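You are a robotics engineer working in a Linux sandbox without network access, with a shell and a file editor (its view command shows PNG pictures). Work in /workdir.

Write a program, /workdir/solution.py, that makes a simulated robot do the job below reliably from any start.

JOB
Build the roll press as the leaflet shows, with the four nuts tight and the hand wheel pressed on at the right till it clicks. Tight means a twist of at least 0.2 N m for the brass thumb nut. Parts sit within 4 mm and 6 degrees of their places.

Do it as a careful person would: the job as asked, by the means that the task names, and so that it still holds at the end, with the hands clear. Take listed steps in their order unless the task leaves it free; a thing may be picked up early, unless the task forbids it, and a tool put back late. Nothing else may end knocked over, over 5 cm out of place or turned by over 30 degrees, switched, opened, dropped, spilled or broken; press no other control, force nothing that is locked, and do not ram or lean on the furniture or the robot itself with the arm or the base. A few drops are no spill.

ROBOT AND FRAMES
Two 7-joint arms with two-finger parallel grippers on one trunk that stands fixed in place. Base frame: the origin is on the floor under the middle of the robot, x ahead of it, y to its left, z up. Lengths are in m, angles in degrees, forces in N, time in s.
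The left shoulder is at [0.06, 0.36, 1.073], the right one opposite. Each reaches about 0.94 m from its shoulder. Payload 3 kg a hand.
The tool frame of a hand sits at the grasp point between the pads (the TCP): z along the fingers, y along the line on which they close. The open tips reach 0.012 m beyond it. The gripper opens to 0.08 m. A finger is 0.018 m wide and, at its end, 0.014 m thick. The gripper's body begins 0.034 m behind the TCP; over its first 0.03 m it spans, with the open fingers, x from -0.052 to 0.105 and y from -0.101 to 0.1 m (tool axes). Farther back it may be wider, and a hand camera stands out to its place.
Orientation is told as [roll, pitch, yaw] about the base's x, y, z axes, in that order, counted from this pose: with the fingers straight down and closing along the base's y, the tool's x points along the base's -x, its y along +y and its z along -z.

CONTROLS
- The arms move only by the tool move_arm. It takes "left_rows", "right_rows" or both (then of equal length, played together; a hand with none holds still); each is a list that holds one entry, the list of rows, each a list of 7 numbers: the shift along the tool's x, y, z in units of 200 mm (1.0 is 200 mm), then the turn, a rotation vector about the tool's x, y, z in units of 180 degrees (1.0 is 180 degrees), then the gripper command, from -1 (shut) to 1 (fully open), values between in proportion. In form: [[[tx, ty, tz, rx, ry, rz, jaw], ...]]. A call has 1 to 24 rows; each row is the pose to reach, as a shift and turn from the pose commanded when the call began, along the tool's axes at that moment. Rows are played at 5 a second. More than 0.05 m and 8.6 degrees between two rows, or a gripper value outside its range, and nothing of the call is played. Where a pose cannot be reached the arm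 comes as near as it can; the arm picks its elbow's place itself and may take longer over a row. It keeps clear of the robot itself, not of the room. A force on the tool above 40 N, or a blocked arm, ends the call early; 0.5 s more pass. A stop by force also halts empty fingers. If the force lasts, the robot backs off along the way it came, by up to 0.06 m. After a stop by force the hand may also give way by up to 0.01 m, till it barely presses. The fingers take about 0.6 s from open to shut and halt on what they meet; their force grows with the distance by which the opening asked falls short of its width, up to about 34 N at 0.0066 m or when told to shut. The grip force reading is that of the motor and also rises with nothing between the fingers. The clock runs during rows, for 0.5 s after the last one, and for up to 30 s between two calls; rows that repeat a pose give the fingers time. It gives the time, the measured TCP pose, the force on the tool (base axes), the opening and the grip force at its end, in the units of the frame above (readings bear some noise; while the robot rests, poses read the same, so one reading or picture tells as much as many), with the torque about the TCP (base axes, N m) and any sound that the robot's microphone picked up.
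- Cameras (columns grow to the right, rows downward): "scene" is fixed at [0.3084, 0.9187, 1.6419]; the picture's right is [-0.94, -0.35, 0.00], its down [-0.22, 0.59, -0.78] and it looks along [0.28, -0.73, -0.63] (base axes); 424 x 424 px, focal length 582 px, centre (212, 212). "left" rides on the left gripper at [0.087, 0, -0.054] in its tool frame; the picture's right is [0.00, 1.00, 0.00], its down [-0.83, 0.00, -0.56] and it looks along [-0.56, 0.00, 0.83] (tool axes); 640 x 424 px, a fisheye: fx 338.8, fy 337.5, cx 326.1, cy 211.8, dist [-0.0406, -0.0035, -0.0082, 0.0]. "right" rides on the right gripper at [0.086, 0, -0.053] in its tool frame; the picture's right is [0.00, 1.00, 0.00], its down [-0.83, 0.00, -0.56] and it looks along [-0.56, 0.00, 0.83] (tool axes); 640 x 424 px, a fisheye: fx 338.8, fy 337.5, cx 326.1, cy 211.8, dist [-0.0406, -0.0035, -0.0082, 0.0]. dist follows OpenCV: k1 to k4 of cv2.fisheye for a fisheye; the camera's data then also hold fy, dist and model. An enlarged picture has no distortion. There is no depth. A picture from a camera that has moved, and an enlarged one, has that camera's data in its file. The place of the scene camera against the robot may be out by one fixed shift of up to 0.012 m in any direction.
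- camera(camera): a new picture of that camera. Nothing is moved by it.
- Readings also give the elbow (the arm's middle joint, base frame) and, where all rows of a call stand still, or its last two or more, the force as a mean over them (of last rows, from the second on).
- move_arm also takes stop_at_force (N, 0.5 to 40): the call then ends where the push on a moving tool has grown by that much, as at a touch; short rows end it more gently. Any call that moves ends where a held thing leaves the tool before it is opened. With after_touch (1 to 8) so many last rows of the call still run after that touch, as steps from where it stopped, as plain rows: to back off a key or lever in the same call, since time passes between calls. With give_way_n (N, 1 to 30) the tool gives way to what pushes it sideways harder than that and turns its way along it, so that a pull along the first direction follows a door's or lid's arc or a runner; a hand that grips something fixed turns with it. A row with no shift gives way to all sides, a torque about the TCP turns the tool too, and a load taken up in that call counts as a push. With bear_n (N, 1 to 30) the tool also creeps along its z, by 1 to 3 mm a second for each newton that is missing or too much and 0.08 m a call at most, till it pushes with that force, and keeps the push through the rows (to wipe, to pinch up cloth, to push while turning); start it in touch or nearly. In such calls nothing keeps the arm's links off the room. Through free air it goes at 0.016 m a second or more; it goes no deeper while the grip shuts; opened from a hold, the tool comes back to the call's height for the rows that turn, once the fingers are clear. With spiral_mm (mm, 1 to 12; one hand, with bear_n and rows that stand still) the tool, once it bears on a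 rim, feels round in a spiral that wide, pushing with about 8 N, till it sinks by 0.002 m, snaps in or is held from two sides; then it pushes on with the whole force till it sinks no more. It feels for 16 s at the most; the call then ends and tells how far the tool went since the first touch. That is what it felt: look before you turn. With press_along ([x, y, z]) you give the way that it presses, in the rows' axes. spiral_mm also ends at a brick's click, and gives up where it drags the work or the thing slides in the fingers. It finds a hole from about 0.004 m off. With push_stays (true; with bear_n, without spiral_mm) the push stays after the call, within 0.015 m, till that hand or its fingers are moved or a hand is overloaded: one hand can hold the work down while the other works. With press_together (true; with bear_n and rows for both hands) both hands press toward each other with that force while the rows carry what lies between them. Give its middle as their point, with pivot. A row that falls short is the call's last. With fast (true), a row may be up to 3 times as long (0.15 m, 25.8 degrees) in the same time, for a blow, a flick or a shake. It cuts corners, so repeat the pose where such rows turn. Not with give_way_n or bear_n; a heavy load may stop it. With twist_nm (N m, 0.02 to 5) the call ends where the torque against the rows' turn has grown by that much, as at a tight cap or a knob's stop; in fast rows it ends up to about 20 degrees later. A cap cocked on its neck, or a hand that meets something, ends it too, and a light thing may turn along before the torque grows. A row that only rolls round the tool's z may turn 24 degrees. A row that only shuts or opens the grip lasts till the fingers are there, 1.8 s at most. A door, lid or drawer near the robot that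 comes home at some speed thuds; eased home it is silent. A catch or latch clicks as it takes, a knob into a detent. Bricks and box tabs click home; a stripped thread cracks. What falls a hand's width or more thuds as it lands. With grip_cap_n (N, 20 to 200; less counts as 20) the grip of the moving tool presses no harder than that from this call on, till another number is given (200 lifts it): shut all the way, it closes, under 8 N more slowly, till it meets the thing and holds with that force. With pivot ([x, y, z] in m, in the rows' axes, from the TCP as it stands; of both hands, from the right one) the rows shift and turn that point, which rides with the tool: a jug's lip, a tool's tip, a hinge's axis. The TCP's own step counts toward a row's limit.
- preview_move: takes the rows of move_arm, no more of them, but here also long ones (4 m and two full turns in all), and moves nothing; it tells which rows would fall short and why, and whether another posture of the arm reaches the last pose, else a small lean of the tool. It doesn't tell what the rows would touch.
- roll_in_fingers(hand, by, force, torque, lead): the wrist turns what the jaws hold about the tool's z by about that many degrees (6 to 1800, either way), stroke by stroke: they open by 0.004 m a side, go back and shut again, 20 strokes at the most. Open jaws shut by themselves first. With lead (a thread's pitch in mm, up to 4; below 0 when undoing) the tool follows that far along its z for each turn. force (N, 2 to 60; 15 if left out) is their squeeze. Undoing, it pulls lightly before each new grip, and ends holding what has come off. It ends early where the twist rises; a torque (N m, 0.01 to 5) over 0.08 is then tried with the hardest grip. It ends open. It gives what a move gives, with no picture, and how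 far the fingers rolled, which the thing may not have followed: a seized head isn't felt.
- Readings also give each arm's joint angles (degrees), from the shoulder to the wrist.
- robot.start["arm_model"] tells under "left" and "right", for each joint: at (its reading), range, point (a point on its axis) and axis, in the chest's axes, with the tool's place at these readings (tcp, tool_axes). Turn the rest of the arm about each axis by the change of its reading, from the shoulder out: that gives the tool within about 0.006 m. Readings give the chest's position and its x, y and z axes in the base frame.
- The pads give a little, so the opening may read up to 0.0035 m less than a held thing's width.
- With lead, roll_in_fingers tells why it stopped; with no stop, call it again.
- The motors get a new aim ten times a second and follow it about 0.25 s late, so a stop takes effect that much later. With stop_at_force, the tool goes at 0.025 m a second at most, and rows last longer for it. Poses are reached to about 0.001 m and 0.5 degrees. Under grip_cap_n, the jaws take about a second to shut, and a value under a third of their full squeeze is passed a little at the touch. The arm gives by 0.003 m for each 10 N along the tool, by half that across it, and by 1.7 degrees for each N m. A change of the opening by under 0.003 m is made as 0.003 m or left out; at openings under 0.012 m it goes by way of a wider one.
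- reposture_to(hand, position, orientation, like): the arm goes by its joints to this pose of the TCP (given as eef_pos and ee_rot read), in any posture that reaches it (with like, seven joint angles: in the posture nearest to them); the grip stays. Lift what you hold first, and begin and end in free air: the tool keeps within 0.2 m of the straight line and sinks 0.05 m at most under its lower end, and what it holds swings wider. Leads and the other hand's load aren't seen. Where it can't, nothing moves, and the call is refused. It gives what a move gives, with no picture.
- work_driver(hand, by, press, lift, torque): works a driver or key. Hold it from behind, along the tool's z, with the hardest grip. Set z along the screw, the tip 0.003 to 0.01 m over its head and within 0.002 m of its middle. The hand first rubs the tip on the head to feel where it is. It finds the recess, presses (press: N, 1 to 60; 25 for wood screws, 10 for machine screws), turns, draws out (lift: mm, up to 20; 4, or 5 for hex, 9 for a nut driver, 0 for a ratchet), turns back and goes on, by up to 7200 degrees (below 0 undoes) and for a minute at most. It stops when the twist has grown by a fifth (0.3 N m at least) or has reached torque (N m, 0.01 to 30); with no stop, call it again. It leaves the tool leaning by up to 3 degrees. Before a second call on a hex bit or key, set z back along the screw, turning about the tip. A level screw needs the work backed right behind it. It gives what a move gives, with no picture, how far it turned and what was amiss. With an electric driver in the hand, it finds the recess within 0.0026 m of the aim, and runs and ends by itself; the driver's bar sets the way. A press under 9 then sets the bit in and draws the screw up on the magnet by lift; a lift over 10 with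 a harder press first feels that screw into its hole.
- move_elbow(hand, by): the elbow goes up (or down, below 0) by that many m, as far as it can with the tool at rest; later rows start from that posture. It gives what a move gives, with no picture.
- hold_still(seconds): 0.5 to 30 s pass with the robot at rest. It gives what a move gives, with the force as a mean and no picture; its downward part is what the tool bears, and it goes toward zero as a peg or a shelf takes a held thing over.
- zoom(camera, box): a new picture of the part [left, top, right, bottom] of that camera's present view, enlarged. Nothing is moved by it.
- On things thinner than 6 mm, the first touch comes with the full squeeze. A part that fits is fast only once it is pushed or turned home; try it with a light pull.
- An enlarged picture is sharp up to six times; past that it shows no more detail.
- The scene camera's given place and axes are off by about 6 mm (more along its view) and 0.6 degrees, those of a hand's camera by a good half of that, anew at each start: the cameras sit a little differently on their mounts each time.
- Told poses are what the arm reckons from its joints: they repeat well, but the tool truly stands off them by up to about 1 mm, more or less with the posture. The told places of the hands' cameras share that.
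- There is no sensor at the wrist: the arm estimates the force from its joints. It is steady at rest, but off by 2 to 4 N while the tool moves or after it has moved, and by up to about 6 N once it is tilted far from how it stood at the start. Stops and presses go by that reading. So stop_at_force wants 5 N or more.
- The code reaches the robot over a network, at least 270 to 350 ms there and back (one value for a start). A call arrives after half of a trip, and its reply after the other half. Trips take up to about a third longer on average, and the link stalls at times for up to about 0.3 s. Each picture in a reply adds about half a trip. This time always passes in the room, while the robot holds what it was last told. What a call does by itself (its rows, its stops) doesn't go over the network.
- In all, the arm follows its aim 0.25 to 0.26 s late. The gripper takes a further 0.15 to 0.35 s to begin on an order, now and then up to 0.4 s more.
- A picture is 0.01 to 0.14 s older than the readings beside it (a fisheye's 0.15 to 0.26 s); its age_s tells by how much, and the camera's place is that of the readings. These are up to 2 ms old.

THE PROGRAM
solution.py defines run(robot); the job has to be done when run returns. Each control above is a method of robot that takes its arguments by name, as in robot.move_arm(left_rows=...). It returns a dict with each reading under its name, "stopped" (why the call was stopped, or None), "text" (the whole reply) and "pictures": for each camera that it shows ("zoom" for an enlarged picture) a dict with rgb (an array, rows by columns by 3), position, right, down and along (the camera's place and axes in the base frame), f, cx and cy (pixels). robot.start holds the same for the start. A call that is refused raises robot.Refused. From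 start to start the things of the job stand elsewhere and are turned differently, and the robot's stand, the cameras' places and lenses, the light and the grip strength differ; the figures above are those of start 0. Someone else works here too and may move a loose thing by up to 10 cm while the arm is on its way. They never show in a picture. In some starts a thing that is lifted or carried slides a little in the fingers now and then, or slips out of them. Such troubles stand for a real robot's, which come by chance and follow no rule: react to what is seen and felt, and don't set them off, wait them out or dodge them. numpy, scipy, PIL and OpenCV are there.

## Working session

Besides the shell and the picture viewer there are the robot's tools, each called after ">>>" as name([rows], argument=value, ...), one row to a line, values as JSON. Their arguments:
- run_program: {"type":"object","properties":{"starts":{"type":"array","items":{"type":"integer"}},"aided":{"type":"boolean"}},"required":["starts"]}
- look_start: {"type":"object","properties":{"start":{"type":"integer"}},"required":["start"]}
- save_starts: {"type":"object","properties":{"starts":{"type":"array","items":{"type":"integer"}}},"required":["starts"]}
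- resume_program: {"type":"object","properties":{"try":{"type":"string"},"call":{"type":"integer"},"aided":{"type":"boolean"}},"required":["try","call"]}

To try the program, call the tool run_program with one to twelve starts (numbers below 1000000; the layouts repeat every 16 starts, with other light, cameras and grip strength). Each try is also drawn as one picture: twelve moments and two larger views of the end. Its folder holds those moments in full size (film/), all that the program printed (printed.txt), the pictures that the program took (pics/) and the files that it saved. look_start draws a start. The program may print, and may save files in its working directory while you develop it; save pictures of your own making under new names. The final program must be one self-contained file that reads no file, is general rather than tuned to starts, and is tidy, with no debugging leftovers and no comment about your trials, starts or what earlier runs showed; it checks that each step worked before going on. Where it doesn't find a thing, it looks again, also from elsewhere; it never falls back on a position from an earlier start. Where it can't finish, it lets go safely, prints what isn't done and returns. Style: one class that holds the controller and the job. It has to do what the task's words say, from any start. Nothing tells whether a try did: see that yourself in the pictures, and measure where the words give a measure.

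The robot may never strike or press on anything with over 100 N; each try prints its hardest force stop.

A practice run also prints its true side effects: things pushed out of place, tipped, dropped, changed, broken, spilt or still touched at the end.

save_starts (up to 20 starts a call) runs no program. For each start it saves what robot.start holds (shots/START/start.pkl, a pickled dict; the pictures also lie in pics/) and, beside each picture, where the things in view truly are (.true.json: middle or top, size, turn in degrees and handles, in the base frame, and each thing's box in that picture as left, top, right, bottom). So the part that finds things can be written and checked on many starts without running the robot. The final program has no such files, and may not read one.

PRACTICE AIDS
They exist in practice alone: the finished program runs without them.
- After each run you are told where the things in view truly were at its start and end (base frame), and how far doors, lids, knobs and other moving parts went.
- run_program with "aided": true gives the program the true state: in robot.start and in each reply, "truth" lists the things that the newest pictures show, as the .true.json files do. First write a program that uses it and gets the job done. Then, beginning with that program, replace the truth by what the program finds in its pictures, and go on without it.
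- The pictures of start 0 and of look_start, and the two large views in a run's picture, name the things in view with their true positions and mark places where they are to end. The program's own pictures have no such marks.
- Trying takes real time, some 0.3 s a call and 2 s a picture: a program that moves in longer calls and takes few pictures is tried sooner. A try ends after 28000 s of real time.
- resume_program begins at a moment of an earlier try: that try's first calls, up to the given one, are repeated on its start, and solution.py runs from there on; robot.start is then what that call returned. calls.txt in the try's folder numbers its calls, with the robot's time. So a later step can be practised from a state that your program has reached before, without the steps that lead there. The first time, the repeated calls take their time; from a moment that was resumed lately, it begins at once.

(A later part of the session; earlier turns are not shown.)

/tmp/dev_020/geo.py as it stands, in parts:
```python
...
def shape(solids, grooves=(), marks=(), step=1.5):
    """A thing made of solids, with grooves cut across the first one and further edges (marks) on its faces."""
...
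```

View /tmp/o.png

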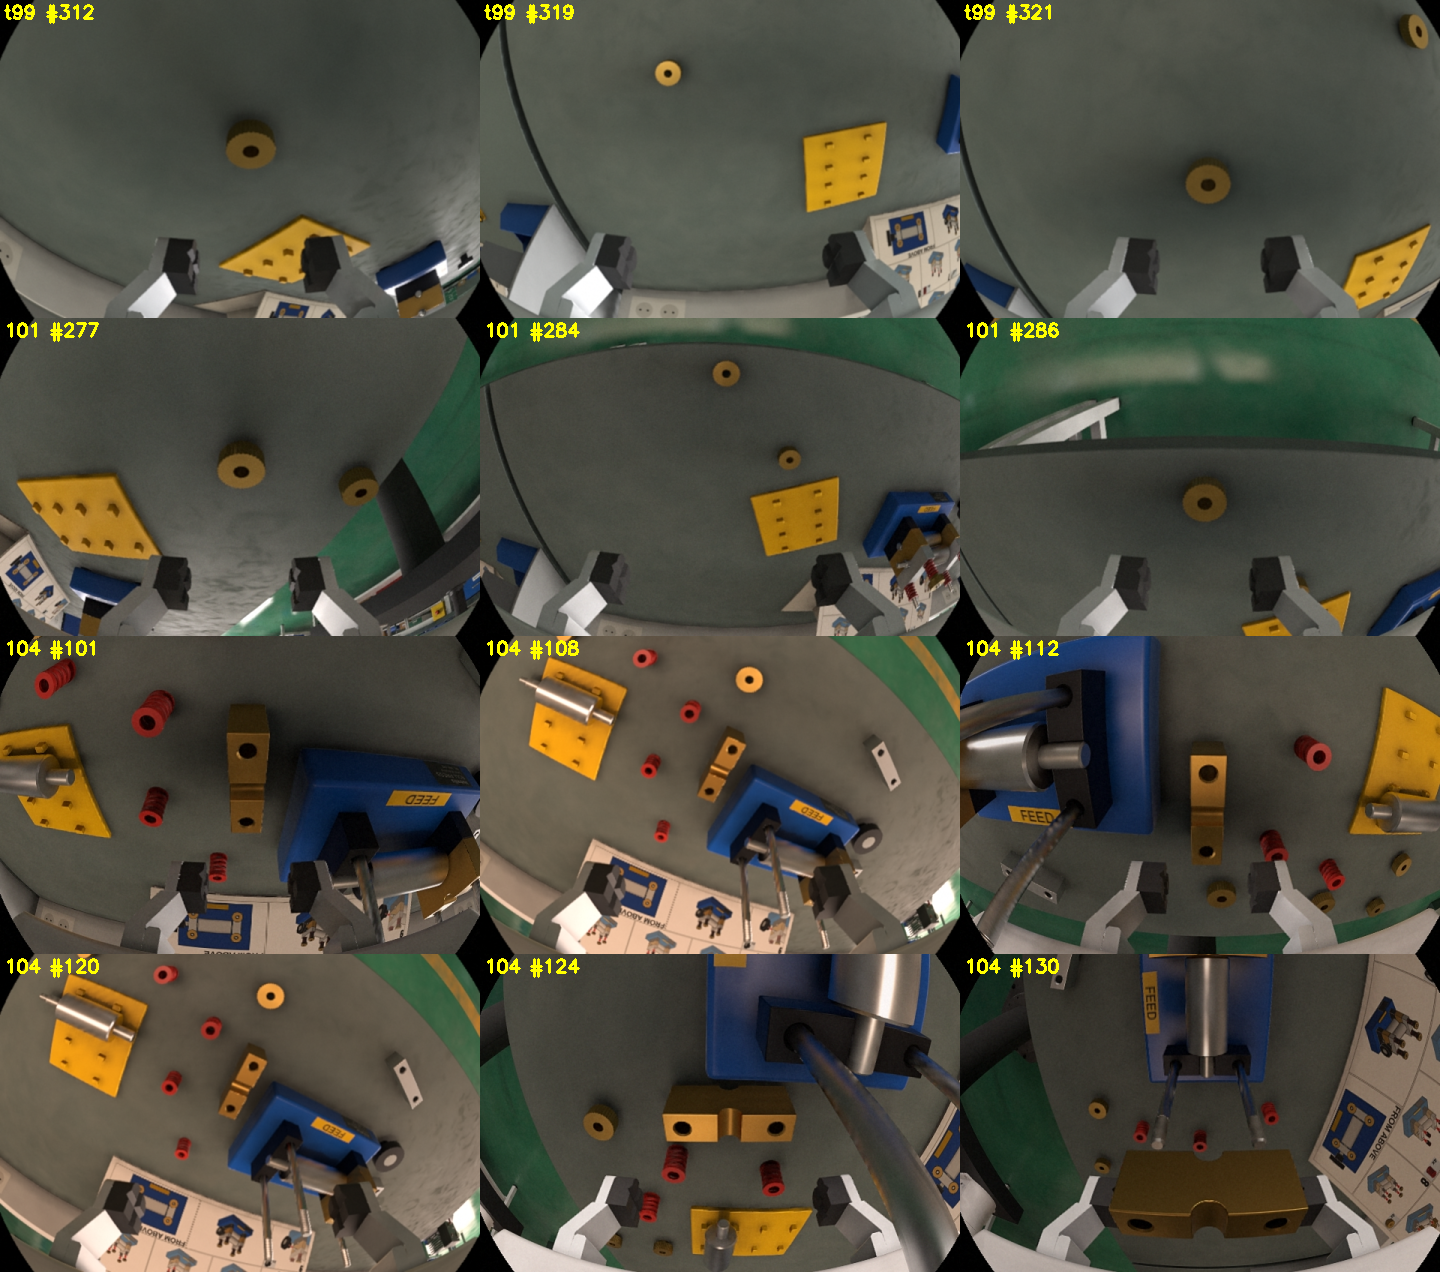

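```bash
cd /workdir && cmp solution.py /tmp/solution_020.py && echo same && wc -l solution.py && python3 dev/lint.py | grep -v "unused local"; grep -n -i -E "truth|open\(|\.save|imwrite|pickle|start [0-9]|run 0[0-9][0-9]" solution.py | head
```

```text
same
1924 solution.py
unused globals ['run']
Record unused methods []
Station unused methods []
Setback unused methods []
PressBuilder unused methods []
 unknown self. set()
long lines []
```

>>> run_program(starts=[108,109,110,111,124,125,126,127,130,133])

```text
start 108: the program ran to its end; ended at 1454 s after 374 calls; force stops 0; side effects: none; picture: runs/021_start108/film.png
truly, at the start (base frame, m): black saddle block middle [0.638, 0.317, 0.754], turned -78.0 degrees; black saddle block middle [0.673, 0.45, 0.754], turned 154.0 degrees; bronze middle block middle [0.876, 0.286, 0.757], turned 38.0 degrees; bronze middle block middle [0.756, 0.258, 0.757], turned -15.0 degrees; silver cap block middle [0.812, 0.522, 0.752], turned -143.0 degrees; silver cap block middle [0.841, 0.396, 0.752], turned 147.0 degrees; short steel roll middle [0.789, -0.207, 0.763], turned -162.0 degrees; long drive roll middle [0.73, -0.238, 0.763], turned -162.0 degrees; red die spring middle [0.6, 0.01, 0.752], turned 72.0 degrees; red die spring middle [0.772, -0.096, 0.752], turned 92.0 degrees; red die spring middle [0.669, -0.4, 0.752], turned 152.0 degrees; red die spring middle [0.601, -0.057, 0.752], turned -82.0 degrees; brass thumb nut middle [0.635, 0.097, 0.748], turned 82.0 degrees; brass thumb nut middle [0.659, -0.075, 0.748], turned -152.0 degrees; brass thumb nut middle [0.611, -0.165, 0.748], turned -122.0 degrees; brass thumb nut middle [0.619, -0.272, 0.748], turned -57.0 degrees
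truly, at the end (base frame, m): black saddle block middle [0.78, 0.049, 0.794], turned 90.0 degrees; black saddle block middle [0.78, 0.152, 0.794], turned -90.0 degrees; bronze middle block middle [0.78, 0.048, 0.825], turned 90.0 degrees; bronze middle block middle [0.78, 0.152, 0.825], turned 90.0 degrees; silver cap block middle [0.78, 0.152, 0.855], turned -90.0 degrees; silver cap block middle [0.781, 0.048, 0.855], turned 90.0 degrees; short steel roll middle [0.78, 0.1, 0.807], turned 0.0 degrees; long drive roll middle [0.781, 0.091, 0.842], turned 0.0 degrees; red die spring middle [0.808, 0.152, 0.88], turned 8.0 degrees; red die spring middle [0.753, 0.048, 0.88], turned 106.0 degrees; red die spring middle [0.807, 0.048, 0.88], turned -89.0 degrees; red die spring middle [0.753, 0.152, 0.88], turned -83.0 degrees; brass thumb nut middle [0.807, 0.152, 0.9], turned 50.0 degrees; brass thumb nut middle [0.753, 0.152, 0.9], turned 148.0 degrees; brass thumb nut middle [0.753, 0.048, 0.9], turned 179.0 degrees; brass thumb nut middle [0.807, 0.048, 0.9], turned 93.0 degrees

start 109: the program ran to its end; ended at 1512 s after 370 calls; force stops 0; side effects: none; picture: runs/021_start109/film.png
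truly, at the start (base frame, m): black saddle block middle [0.694, 0.277, 0.754], turned 156.0 degrees; black saddle block middle [0.83, 0.253, 0.754], turned 114.0 degrees; bronze middle block middle [0.616, 0.277, 0.757], turned -166.0 degrees; bronze middle block middle [0.749, 0.205, 0.757], turned 4.0 degrees; silver cap block middle [0.649, 0.464, 0.752], turned 131.0 degrees; silver cap block middle [0.818, 0.432, 0.752], turned 135.0 degrees; short steel roll middle [0.906, -0.259, 0.763], turned -166.0 degrees; long drive roll middle [0.844, -0.285, 0.763], turned -166.0 degrees; red die spring middle [0.626, -0.09, 0.752], turned 110.0 degrees; red die spring middle [0.635, -0.204, 0.752], turned 97.0 degrees; red die spring middle [0.66, -0.025, 0.752], turned 9.0 degrees; red die spring middle [0.58, -0.138, 0.752], turned 166.0 degrees; brass thumb nut middle [0.615, 0.01, 0.748], turned 89.0 degrees; brass thumb nut middle [0.737, -0.23, 0.748], turned -136.0 degrees; brass thumb nut middle [0.63, -0.37, 0.748], turned 37.0 degrees; brass thumb nut middle [0.658, -0.306, 0.748], turned 179.0 degrees
truly, at the end (base frame, m): black saddle block middle [0.78, 0.052, 0.794], turned -90.0 degrees; black saddle block middle [0.78, -0.052, 0.794], turned 90.0 degrees; bronze middle block middle [0.78, -0.052, 0.825], turned 90.0 degrees; bronze middle block middle [0.78, 0.052, 0.825], turned 90.0 degrees; silver cap block middle [0.78, -0.052, 0.855], turned -90.0 degrees; silver cap block middle [0.78, 0.052, 0.855], turned 90.0 degrees; short steel roll middle [0.78, 0.002, 0.807], turned 0.0 degrees; long drive roll middle [0.78, -0.009, 0.842], turned 0.0 degrees; red die spring middle [0.808, -0.052, 0.88], turned -172.0 degrees; red die spring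 middle [0.807, 0.052, 0.88], turned -37.0 degrees; red die spring middle [0.753, 0.052, 0.88], turned 177.0 degrees; brass thumb nut middle [0.753, 0.052, 0.9], turned 15.0 degrees; brass thumb nut middle [0.753, -0.052, 0.9], turned -104.0 degrees; brass thumb nut middle [0.807, 0.052, 0.9], turned -24.0 degrees; brass thumb nut middle [0.807, -0.052, 0.9], turned 104.0 degrees; black hand wheel middle [0.78, -0.084, 0.842], turned 180.0 degrees

start 110: the program ran to its end; ended at 1406 s after 366 calls; force stops 0; side effects: none; picture: runs/021_start110/film.png
truly, at the start (base frame, m): black saddle block middle [0.767, 0.42, 0.754], turned 142.0 degrees; black saddle block middle [0.815, 0.314, 0.754], turned 175.0 degrees; bronze middle block middle [0.588, 0.375, 0.757], turned 32.0 degrees; bronze middle block middle [0.697, 0.255, 0.757], turned 43.0 degrees; silver cap block middle [0.697, 0.065, 0.752], turned -77.0 degrees; silver cap block middle [0.628, -0.049, 0.752], turned -108.0 degrees; short steel roll middle [0.82, -0.404, 0.763], turned -178.0 degrees; long drive roll middle [0.754, -0.417, 0.763], turned -178.0 degrees; red die spring middle [0.638, -0.125, 0.752], turned 55.0 degrees; red die spring middle [0.759, -0.28, 0.752], turned 83.0 degrees; red die spring middle [0.915, -0.274, 0.752], turned -151.0 degrees; red die spring middle [0.841, -0.53, 0.752], turned -147.0 degrees; brass thumb nut middle [0.674, -0.372, 0.748], turned 145.0 degrees; brass thumb nut middle [0.71, -0.25, 0.748], turned 140.0 degrees; brass thumb nut middle [0.777, -0.527, 0.748], turned -100.0 degrees; brass thumb nut middle [0.695, -0.531, 0.748], turned 16.0 degrees
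truly, at the end (base frame, m): black saddle block middle [0.78, -0.152, 0.794], turned 90.0 degrees; black saddle block middle [0.78, -0.048, 0.794], turned 90.0 degrees; bronze middle block middle [0.78, -0.048, 0.825], turned -90.0 degrees; bronze middle block middle [0.78, -0.152, 0.825], turned -90.0 degrees; silver cap block middle [0.78, -0.151, 0.855], turned -90.0 degrees; silver cap block middle [0.78, -0.048, 0.855], turned 91.0 degrees; short steel roll middle [0.78, -0.099, 0.807], turned -180.0 degrees; long drive roll middle [0.78, -0.11, 0.842], turned -180.0 degrees; red die spring middle [0.807, -0.151, 0.88], turned -20.0 degrees; red die spring middle [0.753, -0.152, 0.88], turned 83.0 degrees; red die spring middle [0.806, -0.048, 0.88], turned -136.0 degrees; red die spring middle [0.752, -0.048, 0.88], turned -96.0 degrees; brass thumb nut middle [0.807, -0.048, 0.9], turned 72.0 degrees; brass thumb nut middle [0.753, -0.152, 0.9], turned 77.0 degrees; brass thumb nut middle [0.753, -0.048, 0.9], turned -114.0 degrees; brass thumb nut middle [0.807, -0.152, 0.9], turned 15.0 degrees

start 111: the program ran to its end; ended at 1582 s after 415 calls; force stops 0; side effects: none; picture: runs/021_start111/film.png
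truly, at the start (base frame, m): black saddle block middle [0.812, 0.29, 0.754], turned -72.0 degrees; black saddle block middle [0.62, 0.484, 0.754], turned -175.0 degrees; bronze middle block middle [0.792, 0.37, 0.757], turned -26.0 degrees; bronze middle block middle [0.69, 0.377, 0.757], turned 64.0 degrees; silver cap block middle [0.584, 0.348, 0.752], turned -149.0 degrees; silver cap block middle [0.858, 0.172, 0.752], turned 126.0 degrees; short steel roll middle [0.91, -0.274, 0.763], turned 176.0 degrees; long drive roll middle [0.843, -0.281, 0.763], turned 176.0 degrees; red die spring middle [0.853, -0.119, 0.752], turned -109.0 degrees; red die spring middle [0.625, -0.109, 0.752], turned -53.0 degrees; red die spring middle [0.735, 0.121, 0.752], turned 15.0 degrees; red die spring middle [0.596, -0.289, 0.752], turned -26.0 degrees; brass thumb nut middle [0.653, -0.219, 0.748], turned 43.0 degrees; brass thumb nut middle [0.765, -0.291, 0.748], turned -159.0 degrees; brass thumb nut middle [0.656, -0.273, 0.748], turned 12.0 degrees; brass thumb nut middle [0.707, -0.257, 0.748], turned 51.0 degrees
truly, at the end (base frame, m): black saddle block middle [0.78, 0.052, 0.794], turned 90.0 degrees; black saddle block middle [0.78, -0.052, 0.794], turned 90.0 degrees; bronze middle block middle [0.78, -0.052, 0.825], turned -90.0 degrees; bronze middle block middle [0.781, 0.052, 0.825], turned -90.0 degrees; silver cap block middle [0.78, 0.052, 0.855], turned 90.0 degrees; silver cap block middle [0.78, -0.051, 0.855], turned 90.0 degrees; short steel roll middle [0.78, -0.001, 0.807], turned 180.0 degrees; long drive roll middle [0.78, -0.01, 0.842], turned 180.0 degrees; red die spring middle [0.753, 0.051, 0.88], turned -39.0 degrees; red die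 spring middle [0.753, -0.053, 0.88], turned 30.0 degrees; red die spring middle [0.808, -0.052, 0.88], turned 141.0 degrees; brass thumb nut middle [0.753, 0.052, 0.9], turned -29.0 degrees; brass thumb nut middle [0.753, -0.052, 0.9], turned -158.0 degrees; brass thumb nut middle [0.807, 0.052, 0.9], turned 177.0 degrees; brass thumb nut middle [0.807, -0.052, 0.9], turned 6.0 degrees; black hand wheel middle [0.78, -0.085, 0.842], turned 180.0 degrees
Setback: stopped in row 1 (left hand): the held thing left the tool; the commanded pose is now the measured one

start 124: the program ran to its end; ended at 1486 s after 408 calls; force stops 0; side effects: none; picture: runs/021_start124/film.png
truly, at the start (base frame, m): black saddle block middle [0.638, 0.317, 0.754], turned -78.0 degrees; black saddle block middle [0.673, 0.45, 0.754], turned 154.0 degrees; bronze middle block middle [0.876, 0.285, 0.757], turned 38.0 degrees; bronze middle block middle [0.756, 0.258, 0.757], turned -15.0 degrees; silver cap block middle [0.812, 0.522, 0.752], turned -143.0 degrees; silver cap block middle [0.841, 0.395, 0.752], turned 147.0 degrees; short steel roll middle [0.789, -0.207, 0.763], turned -162.0 degrees; long drive roll middle [0.73, -0.238, 0.763], turned -162.0 degrees; red die spring middle [0.6, 0.01, 0.752], turned 72.0 degrees; red die spring middle [0.772, -0.096, 0.752], turned 92.0 degrees; red die spring middle [0.669, -0.4, 0.752], turned 152.0 degrees; red die spring middle [0.601, -0.058, 0.752], turned -82.0 degrees; brass thumb nut middle [0.635, 0.097, 0.748], turned 82.0 degrees; brass thumb nut middle [0.659, -0.075, 0.748], turned -152.0 degrees; brass thumb nut middle [0.611, -0.165, 0.748], turned -122.0 degrees; brass thumb nut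 middle [0.619, -0.272, 0.748], turned -57.0 degrees
truly, at the end (base frame, m): black saddle block middle [0.78, 0.049, 0.794], turned 90.0 degrees; black saddle block middle [0.78, 0.152, 0.794], turned -90.0 degrees; bronze middle block middle [0.78, 0.048, 0.825], turned 90.0 degrees; bronze middle block middle [0.78, 0.152, 0.825], turned 90.0 degrees; silver cap block middle [0.78, 0.152, 0.855], turned -90.0 degrees; silver cap block middle [0.78, 0.048, 0.855], turned 90.0 degrees; short steel roll middle [0.78, 0.099, 0.807], turned 0.0 degrees; long drive roll middle [0.78, 0.091, 0.842], turned 0.0 degrees; red die spring middle [0.808, 0.151, 0.88], turned 9.0 degrees; red die spring middle [0.753, 0.048, 0.88], turned 107.0 degrees; red die spring middle [0.807, 0.047, 0.88], turned -88.0 degrees; red die spring middle [0.753, 0.152, 0.88], turned -83.0 degrees; brass thumb nut middle [0.807, 0.152, 0.9], turned 53.0 degrees; brass thumb nut middle [0.753, 0.152, 0.9], turned 149.0 degrees; brass thumb nut middle [0.753, 0.048, 0.9], turned 180.0 degrees; brass thumb nut middle [0.807, 0.048, 0.9], turned 96.0 degrees

start 125: the program ran to its end; ended at 1469 s after 375 calls; force stops 0; side effects: none; picture: runs/021_start125/film.png
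truly, at the start (base frame, m): black saddle block middle [0.694, 0.277, 0.754], turned 156.0 degrees; black saddle block middle [0.83, 0.253, 0.754], turned 114.0 degrees; bronze middle block middle [0.616, 0.277, 0.757], turned -166.0 degrees; bronze middle block middle [0.749, 0.205, 0.757], turned 4.0 degrees; silver cap block middle [0.649, 0.464, 0.752], turned 131.0 degrees; silver cap block middle [0.818, 0.432, 0.752], turned 135.0 degrees; short steel roll middle [0.906, -0.259, 0.763], turned -166.0 degrees; long drive roll middle [0.844, -0.285, 0.763], turned -166.0 degrees; red die spring middle [0.626, -0.09, 0.752], turned 110.0 degrees; red die spring middle [0.635, -0.204, 0.752], turned 97.0 degrees; red die spring middle [0.66, -0.025, 0.752], turned 9.0 degrees; red die spring middle [0.58, -0.138, 0.752], turned 166.0 degrees; brass thumb nut middle [0.615, 0.01, 0.748], turned 89.0 degrees; brass thumb nut middle [0.737, -0.23, 0.748], turned -136.0 degrees; brass thumb nut middle [0.63, -0.37, 0.748], turned 37.0 degrees; brass thumb nut middle [0.658, -0.306, 0.748], turned 179.0 degrees
truly, at the end (base frame, m): black saddle block middle [0.78, 0.051, 0.794], turned -90.0 degrees; black saddle block middle [0.779, -0.052, 0.794], turned 90.0 degrees; bronze middle block middle [0.779, -0.052, 0.825], turned 90.0 degrees; bronze middle block middle [0.78, 0.052, 0.825], turned 90.0 degrees; silver cap block middle [0.779, -0.052, 0.855], turned -90.0 degrees; silver cap block middle [0.78, 0.052, 0.855], turned 90.0 degrees; short steel roll middle [0.78, 0.0, 0.807], turned 180.0 degrees; long drive roll middle [0.78, -0.01, 0.842], turned 180.0 degrees; red die spring middle [0.753, -0.051, 0.88], turned 125.0 degrees; red die spring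 middle [0.806, -0.052, 0.88], turned -173.0 degrees; red die spring middle [0.807, 0.051, 0.88], turned -126.0 degrees; red die spring middle [0.754, 0.051, 0.88], turned 180.0 degrees; brass thumb nut middle [0.753, 0.052, 0.9], turned 151.0 degrees; brass thumb nut middle [0.753, -0.052, 0.9], turned -106.0 degrees; brass thumb nut middle [0.807, 0.052, 0.9], turned -23.0 degrees; brass thumb nut middle [0.807, -0.052, 0.9], turned 102.0 degrees

start 126: the program ran to its end; ended at 1550 s after 409 calls; force stops 0; side effects: none; picture: runs/021_start126/film.png
truly, at the start (base frame, m): black saddle block middle [0.767, 0.42, 0.754], turned 142.0 degrees; black saddle block middle [0.815, 0.314, 0.754], turned 175.0 degrees; bronze middle block middle [0.589, 0.374, 0.757], turned 32.0 degrees; bronze middle block middle [0.697, 0.255, 0.757], turned 43.0 degrees; silver cap block middle [0.697, 0.065, 0.752], turned -77.0 degrees; silver cap block middle [0.628, -0.049, 0.752], turned -108.0 degrees; short steel roll middle [0.82, -0.404, 0.763], turned -178.0 degrees; long drive roll middle [0.754, -0.417, 0.763], turned -178.0 degrees; red die spring middle [0.638, -0.125, 0.752], turned 55.0 degrees; red die spring middle [0.759, -0.28, 0.752], turned 83.0 degrees; red die spring middle [0.915, -0.274, 0.752], turned -151.0 degrees; red die spring middle [0.841, -0.53, 0.752], turned -147.0 degrees; brass thumb nut middle [0.673, -0.372, 0.748], turned 145.0 degrees; brass thumb nut middle [0.71, -0.25, 0.748], turned 140.0 degrees; brass thumb nut middle [0.777, -0.527, 0.748], turned -100.0 degrees; brass thumb nut middle [0.695, -0.531, 0.748], turned 16.0 degrees
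truly, at the end (base frame, m): black saddle block middle [0.779, -0.152, 0.794], turned 90.0 degrees; black saddle block middle [0.779, -0.048, 0.794], turned 90.0 degrees; bronze middle block middle [0.779, -0.152, 0.825], turned -90.0 degrees; bronze middle block middle [0.779, -0.048, 0.825], turned -90.0 degrees; silver cap block middle [0.779, -0.152, 0.855], turned -90.0 degrees; silver cap block middle [0.779, -0.048, 0.855], turned -90.0 degrees; short steel roll middle [0.779, -0.099, 0.807], turned 180.0 degrees; long drive roll middle [0.779, -0.11, 0.842], turned -180.0 degrees; red die spring middle [0.806, -0.152, 0.88], turned 116.0 degrees; red die spring middle [0.752, -0.151, 0.88], turned 82.0 degrees; red die spring middle [0.806, -0.049, 0.88], turned 178.0 degrees; red die spring middle [0.752, -0.048, 0.88], turned -99.0 degrees; brass thumb nut middle [0.807, -0.048, 0.9], turned 85.0 degrees; brass thumb nut middle [0.753, -0.152, 0.9], turned 77.0 degrees; brass thumb nut middle [0.753, -0.048, 0.9], turned -113.0 degrees; brass thumb nut middle [0.807, -0.152, 0.9], turned 18.0 degrees

start 127: the program ran to its end; ended at 1583 s after 388 calls; force stops 0; side effects: none; picture: runs/021_start127/film.png
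truly, at the start (base frame, m): black saddle block middle [0.812, 0.29, 0.754], turned -72.0 degrees; black saddle block middle [0.62, 0.484, 0.754], turned -175.0 degrees; bronze middle block middle [0.792, 0.369, 0.757], turned -26.0 degrees; bronze middle block middle [0.69, 0.376, 0.757], turned 64.0 degrees; silver cap block middle [0.584, 0.348, 0.752], turned -149.0 degrees; silver cap block middle [0.858, 0.172, 0.752], turned 126.0 degrees; short steel roll middle [0.91, -0.275, 0.763], turned 176.0 degrees; long drive roll middle [0.843, -0.282, 0.763], turned 176.0 degrees; red die spring middle [0.853, -0.12, 0.752], turned -109.0 degrees; red die spring middle [0.625, -0.109, 0.752], turned -53.0 degrees; red die spring middle [0.735, 0.121, 0.752], turned 15.0 degrees; red die spring middle [0.596, -0.29, 0.752], turned -26.0 degrees; brass thumb nut middle [0.653, -0.219, 0.748], turned 43.0 degrees; brass thumb nut middle [0.765, -0.291, 0.748], turned -159.0 degrees; brass thumb nut middle [0.656, -0.273, 0.748], turned 12.0 degrees; brass thumb nut middle [0.707, -0.257, 0.748], turned 51.0 degrees
truly, at the end (base frame, m): black saddle block middle [0.78, 0.052, 0.794], turned 90.0 degrees; black saddle block middle [0.78, -0.051, 0.794], turned -90.0 degrees; bronze middle block middle [0.78, 0.052, 0.825], turned -90.0 degrees; bronze middle block middle [0.781, -0.051, 0.825], turned -90.0 degrees; silver cap block middle [0.78, 0.052, 0.855], turned 90.0 degrees; silver cap block middle [0.78, -0.052, 0.855], turned 90.0 degrees; short steel roll middle [0.78, 0.0, 0.807], turned -180.0 degrees; long drive roll middle [0.78, -0.009, 0.842], turned 180.0 degrees; red die spring middle [0.753, 0.051, 0.88], turned -39.0 degrees; red die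 spring middle [0.753, -0.053, 0.88], turned 30.0 degrees; red die spring middle [0.807, -0.051, 0.88], turned 141.0 degrees; brass thumb nut middle [0.807, -0.052, 0.9], turned -33.0 degrees; brass thumb nut middle [0.753, -0.052, 0.9], turned -156.0 degrees; brass thumb nut middle [0.807, 0.052, 0.9], turned -56.0 degrees; brass thumb nut middle [0.753, 0.052, 0.9], turned 8.0 degrees; black hand wheel middle [0.78, -0.084, 0.842], turned 180.0 degrees
Setback: stopped in row 7 (left hand): the held thing left the tool; the commanded pose is now the measured one

start 130: the program ran to its end; ended at 1445 s after 373 calls; force stops 0; side effects: none; picture: runs/021_start130/film.png
truly, at the start (base frame, m): black saddle block middle [0.727, 0.06, 0.754], turned 154.0 degrees; black saddle block middle [0.759, 0.258, 0.754], turned 1.0 degrees; bronze middle block middle [0.707, 0.29, 0.757], turned -180.0 degrees; bronze middle block middle [0.612, 0.368, 0.757], turned 27.0 degrees; silver cap block middle [0.659, -0.06, 0.752], turned 20.0 degrees; silver cap block middle [0.839, 0.202, 0.752], turned -169.0 degrees; short steel roll middle [0.908, -0.346, 0.763], turned -173.0 degrees; long drive roll middle [0.844, -0.364, 0.763], turned -173.0 degrees; red die spring middle [0.699, -0.595, 0.752], turned 161.0 degrees; red die spring middle [0.611, -0.452, 0.752], turned -141.0 degrees; red die spring middle [0.661, 0.007, 0.752], turned -18.0 degrees; red die spring middle [0.698, -0.224, 0.752], turned 168.0 degrees; brass thumb nut middle [0.655, -0.293, 0.748], turned -151.0 degrees; brass thumb nut middle [0.601, -0.245, 0.748], turned -154.0 degrees; brass thumb nut middle [0.741, -0.425, 0.748], turned 15.0 degrees; brass thumb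 nut middle [0.631, -0.402, 0.748], turned 82.0 degrees
truly, at the end (base frame, m): black saddle block middle [0.78, -0.152, 0.794], turned 90.0 degrees; black saddle block middle [0.78, -0.048, 0.794], turned -90.0 degrees; bronze middle block middle [0.78, -0.152, 0.825], turned 90.0 degrees; bronze middle block middle [0.78, -0.048, 0.825], turned -90.0 degrees; silver cap block middle [0.779, -0.152, 0.855], turned 90.0 degrees; silver cap block middle [0.78, -0.048, 0.855], turned -90.0 degrees; short steel roll middle [0.78, -0.099, 0.807], turned 180.0 degrees; long drive roll middle [0.78, -0.109, 0.842], turned 180.0 degrees; red die spring middle [0.807, -0.152, 0.88], turned -51.0 degrees; red die spring middle [0.752, -0.151, 0.88], turned 170.0 degrees; brass thumb nut middle [0.753, -0.152, 0.9], turned 163.0 degrees; brass thumb nut middle [0.807, -0.048, 0.9], turned 101.0 degrees; brass thumb nut middle [0.807, -0.152, 0.9], turned -1.0 degrees; brass thumb nut middle [0.753, -0.048, 0.9], turned 35.0 degrees; black hand wheel middle [0.78, -0.184, 0.842], turned 0.0 degrees

start 133: the program ran to its end; ended at 1584 s after 406 calls; force stops 0; side effects: none; picture: runs/021_start133/film.png
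truly, at the start (base frame, m): black saddle block middle [0.758, 0.489, 0.754], turned -126.0 degrees; black saddle block middle [0.832, 0.24, 0.754], turned -25.0 degrees; bronze middle block middle [0.763, 0.299, 0.757], turned -174.0 degrees; bronze middle block middle [0.857, 0.394, 0.757], turned -111.0 degrees; silver cap block middle [0.611, -0.004, 0.752], turned -114.0 degrees; silver cap block middle [0.64, 0.314, 0.752], turned -135.0 degrees; short steel roll middle [0.811, -0.21, 0.763], turned -162.0 degrees; long drive roll middle [0.752, -0.242, 0.763], turned -162.0 degrees; red die spring middle [0.748, -0.367, 0.752], turned 119.0 degrees; red die spring middle [0.796, -0.482, 0.752], turned -146.0 degrees; red die spring middle [0.691, 0.086, 0.752], turned -4.0 degrees; red die spring middle [0.628, -0.151, 0.752], turned 57.0 degrees; brass thumb nut middle [0.596, -0.063, 0.748], turned 43.0 degrees; brass thumb nut middle [0.657, -0.334, 0.748], turned -29.0 degrees; brass thumb nut middle [0.681, -0.394, 0.748], turned -79.0 degrees; brass thumb nut middle [0.579, -0.336, 0.748], turned -25.0 degrees
truly, at the end (base frame, m): black saddle block middle [0.78, 0.052, 0.794], turned -90.0 degrees; black saddle block middle [0.779, -0.052, 0.794], turned -90.0 degrees; bronze middle block middle [0.78, 0.052, 0.825], turned -90.0 degrees; bronze middle block middle [0.78, -0.051, 0.825], turned -90.0 degrees; silver cap block middle [0.78, 0.052, 0.855], turned -90.0 degrees; silver cap block middle [0.78, -0.052, 0.855], turned 90.0 degrees; short steel roll middle [0.78, 0.0, 0.807], turned 180.0 degrees; long drive roll middle [0.78, -0.009, 0.842], turned 0.0 degrees; red die spring middle [0.807, -0.052, 0.88], turned 91.0 degrees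; red die spring middle [0.752, -0.052, 0.88], turned -56.0 degrees; red die spring middle [0.753, 0.052, 0.88], turned -17.0 degrees; red die spring middle [0.807, 0.052, 0.88], turned 101.0 degrees; brass thumb nut middle [0.753, 0.052, 0.9], turned 14.0 degrees; brass thumb nut middle [0.807, 0.052, 0.9], turned -89.0 degrees; brass thumb nut middle [0.753, -0.052, 0.9], turned -66.0 degrees; brass thumb nut middle [0.807, -0.052, 0.9], turned 111.0 degrees
Setback: stopped in row 1 (right hand): the held thing left the tool; the commanded pose is now the measured one
```

```bash
cd /workdir && cat dev/ends.py | head -40; python3 dev/ends.py runs/021_*; for d in runs/021_*; do echo "== $d"; cat $d/printed.txt | tail -8; done
```

```text
import sys,glob,cv2,numpy as np
T=[]
for run in sys.argv[1:]:
    f=cv2.imread(sorted(glob.glob(run+'/film/*.png'))[-1]); 
    m=((f[...,0].astype(int)-f[...,2]>45)); m[:int(f.shape[0]*0.27)]=0; m[int(f.shape[0]*0.62):]=0
    y,x=np.median(np.argwhere(m),0).astype(int); r=f.shape[0]//7
    a=cv2.resize(f[y-r:y+r,max(x-r,0):x+r],(240,240),interpolation=cv2.INTER_CUBIC)
    z=cv2.imread(sorted(glob.glob(run+'/pics/*zoom.png'))[-1]); s=240/max(z.shape[:2]); z=cv2.resize(z,None,fx=s,fy=s,interpolation=cv2.INTER_AREA)
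    b=np.zeros((240,240,3),np.uint8); b[:z.shape[0],:z.shape[1]]=z[:240,:240]
    t=np.hstack([a,b]); cv2.putText(t,run.split('start')[1],(4,18),0,0.6,(0,255,255),2); T.append(t)
while len(T)%3: T.append(T[0]*0)
cv2.imwrite('/tmp/o.png',np.vstack([np.hstack(T[i:i+3]) for i in range(0,len(T),3)]))
== runs/021_start108
== runs/021_start109
== runs/021_start110
== runs/021_start111
Setback: stopped in row 1 (left hand): the held thing left the tool; the commanded pose is now the measured one
== runs/021_start124
== runs/021_start125
== runs/021_start126
== runs/021_start127
Setback: stopped in row 7 (left hand): the held thing left the tool; the commanded pose is now the measured one
== runs/021_start130
== runs/021_start133
Setback: stopped in row 1 (right hand): the held thing left the tool; the commanded pose is now the measured one
```

View /tmp/o.png

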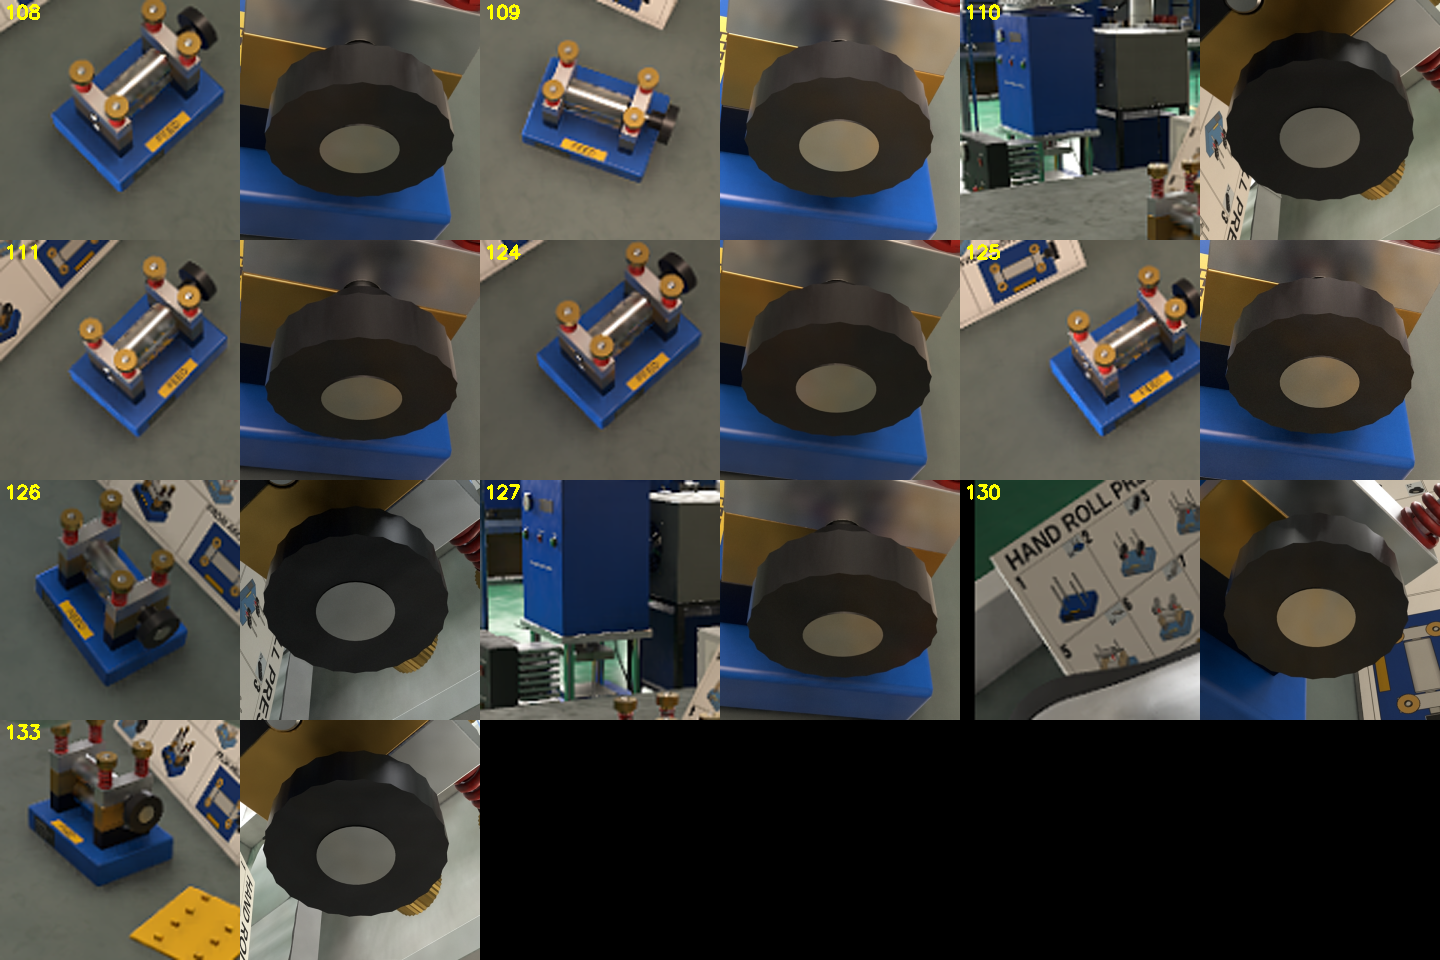

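```bash
cd /workdir && python3 - <<'E'
import cv2,numpy as np
T=[]
for s in (110,127,130):
    f=cv2.imread(f'runs/021_start{s}/film.png'); print(f.shape)
    T.append(f)
h=T[0].shape[0]
out=np.vstack([t[int(h*0.55):] for t in T])
k=1500/max(out.shape[:2]); 
cv2.imwrite('/tmp/o3.png',cv2.resize(out,None,fx=min(k,1),fy=min(k,1),interpolation=cv2.INTER_AREA))
E
for d in runs/021_*; do echo "$d snaps: $(grep -c -i -E 'snap|click' $d/calls.txt) thuds: $(grep -c -i thud $d/calls.txt)"; done; head -3 runs/021_start110/calls.txt | cut -c1-300
```

```text
(1000, 1280, 3)
(1000, 1280, 3)
(1000, 1280, 3)
runs/021_start108 snaps: 0 thuds: 0
runs/021_start109 snaps: 0 thuds: 0
runs/021_start110 snaps: 0 thuds: 0
runs/021_start111 snaps: 0 thuds: 0
runs/021_start124 snaps: 0 thuds: 0
runs/021_start125 snaps: 0 thuds: 0
runs/021_start126 snaps: 0 thuds: 0
runs/021_start127 snaps: 0 thuds: 0
runs/021_start130 snaps: 0 thuds: 0
runs/021_start133 snaps: 0 thuds: 0
1 3.4 s move_arm
2 8.2 s move_arm
3 8.4 s camera
```

View /tmp/o3.png

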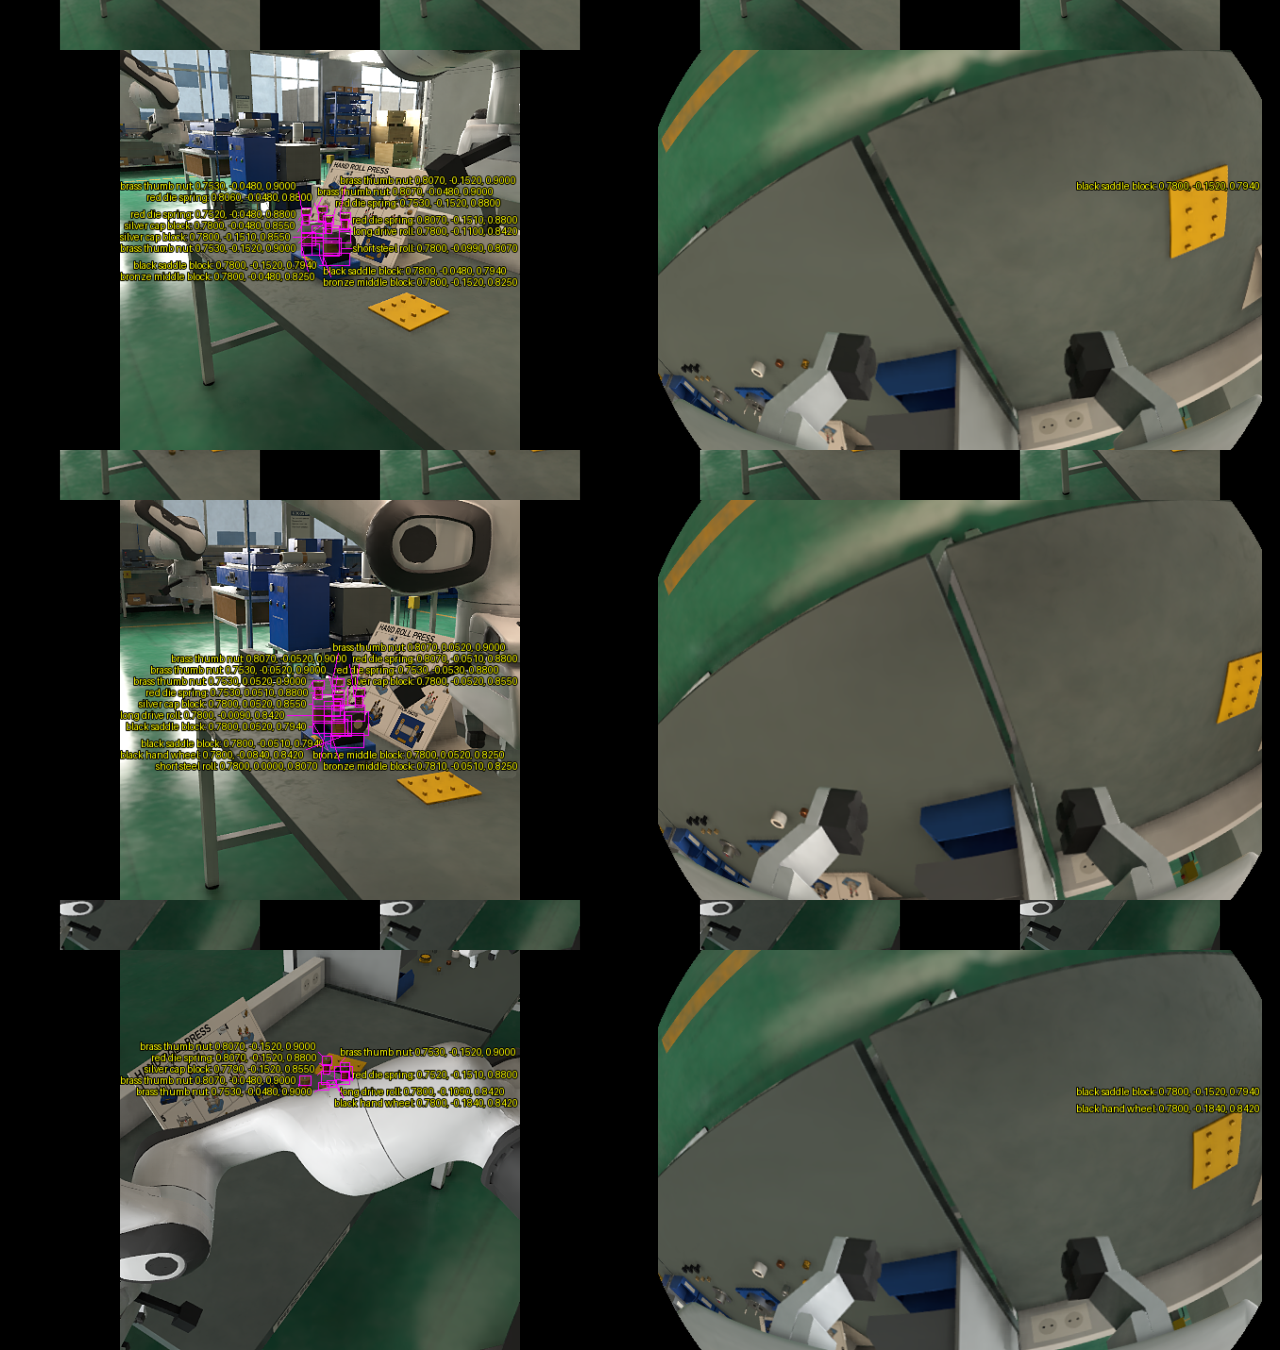

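```bash
cd /workdir && for s in 109 111 127 130; do echo $s; ls runs/021_start$s/pics/*.png | tail -22 | xargs -n1 basename | tr '\n' ' '; echo; grep roll_in runs/021_start$s/calls.txt | awk '{print $1}' | tr '\n' ' '; echo; done; cat dev/at.py
```

```text
109
269_left.png 275_zoom.png 290_zoom.png 293_right.png 299_right.png 305_zoom.png 319_zoom.png 321_right.png 328_right.png 334_zoom.png 348_zoom.png 350_right.png 357_right.png 363_zoom.png 378_zoom.png 384_zoom.png 392_zoom.png 399_zoom.png 407_zoom.png 409_right.png 416_right.png 422_zoom.png 
238 241 244 265 268 271 291 294 297 318 321 324 330 337 344 351 
111
337_right.png 341_right.png 345_right.png 349_right.png 355_zoom.png 371_zoom.png 374_right.png 382_right.png 386_right.png 390_right.png 394_right.png 398_right.png 402_right.png 408_zoom.png 424_zoom.png 430_zoom.png 438_zoom.png 445_zoom.png 453_zoom.png 455_right.png 462_right.png 468_zoom.png 
244 247 250 270 273 276 313 316 319 363 366 369 375 382 389 396 
127
286_zoom.png 301_zoom.png 303_right.png 309_right.png 315_zoom.png 329_zoom.png 331_right.png 338_right.png 344_zoom.png 359_zoom.png 362_right.png 369_right.png 373_right.png 379_zoom.png 394_zoom.png 400_zoom.png 408_zoom.png 415_zoom.png 423_zoom.png 425_right.png 432_right.png 438_zoom.png 
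251 254 257 277 280 283 304 307 310 336 339 342 348 355 362 369 
130
290_zoom.png 292_right.png 298_right.png 304_zoom.png 318_zoom.png 321_right.png 327_right.png 333_zoom.png 347_zoom.png 349_right.png 356_right.png 360_right.png 366_zoom.png 380_zoom.png 386_zoom.png 393_zoom.png 399_zoom.png 405_zoom.png 407_right.png 415_right.png 419_right.png 425_zoom.png 
238 241 244 264 267 270 290 293 296 320 323 326 332 338 344 350 
# at.py run:call,call ... -> montage of the pictures taken at those calls
import sys,glob,cv2,numpy as np,os
rows=[]
for arg in sys.argv[1:]:
    run,calls=arg.split(':'); run='runs/'+run
    C=[int(l.split()[0]) for l in open(run+'/calls.txt') if l.split()[-1] in('camera','zoom')]
    P=[p for p in sorted(glob.glob(run+'/pics/*.png')) if not os.path.basename(p).startswith('000')]
    assert len(C)==len(P),(len(C),len(P))
    out=[]
    for c in calls.split(','):
        z=cv2.imread(P[C.index(int(c))]); sc=min(480/z.shape[1],318/z.shape[0]); z=cv2.resize(z,None,fx=sc,fy=sc,interpolation=cv2.INTER_AREA); b=np.zeros((318,480,3),np.uint8); b[:z.shape[0],:z.shape[1]]=z[:318,:480]
        cv2.putText(b,run[-3:]+' #'+c,(4,18),0,0.6,(0,255,255),2); out.append(b)
    rows.append(np.hstack(out))
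w=max(r.shape[1] for r in rows)
cv2.imwrite('/tmp/o.png',np.vstack([np.pad(r,((0,0),(0,w-r.shape[1]),(0,0))) for r in rows]))
```

```bash
cd /workdir && python3 - <<'E'
import cv2,numpy as np
S={109:(384,392,399,407),111:(430,438,445,453),127:(400,408,415,423),130:(386,393,399,405)}
rows=[]
for s,cs in S.items():
    out=[]
    for c in cs:
        z=cv2.imread(f'runs/021_start{s}/pics/{c}_zoom.png'); sc=min(360/z.shape[1],300/z.shape[0]); z=cv2.resize(z,None,fx=sc,fy=sc,interpolation=cv2.INTER_AREA)
        b=np.zeros((300,360,3),np.uint8); b[:z.shape[0],:z.shape[1]]=z[:300,:360]; cv2.putText(b,f'{s} {c}',(4,18),0,0.6,(0,255,255),2); out.append(b)
    rows.append(np.hstack(out))
cv2.imwrite('/tmp/o4.png',np.vstack(rows))
E
cmp solution.py /tmp/solution_020.py && echo unchanged
```

```text
unchanged
```

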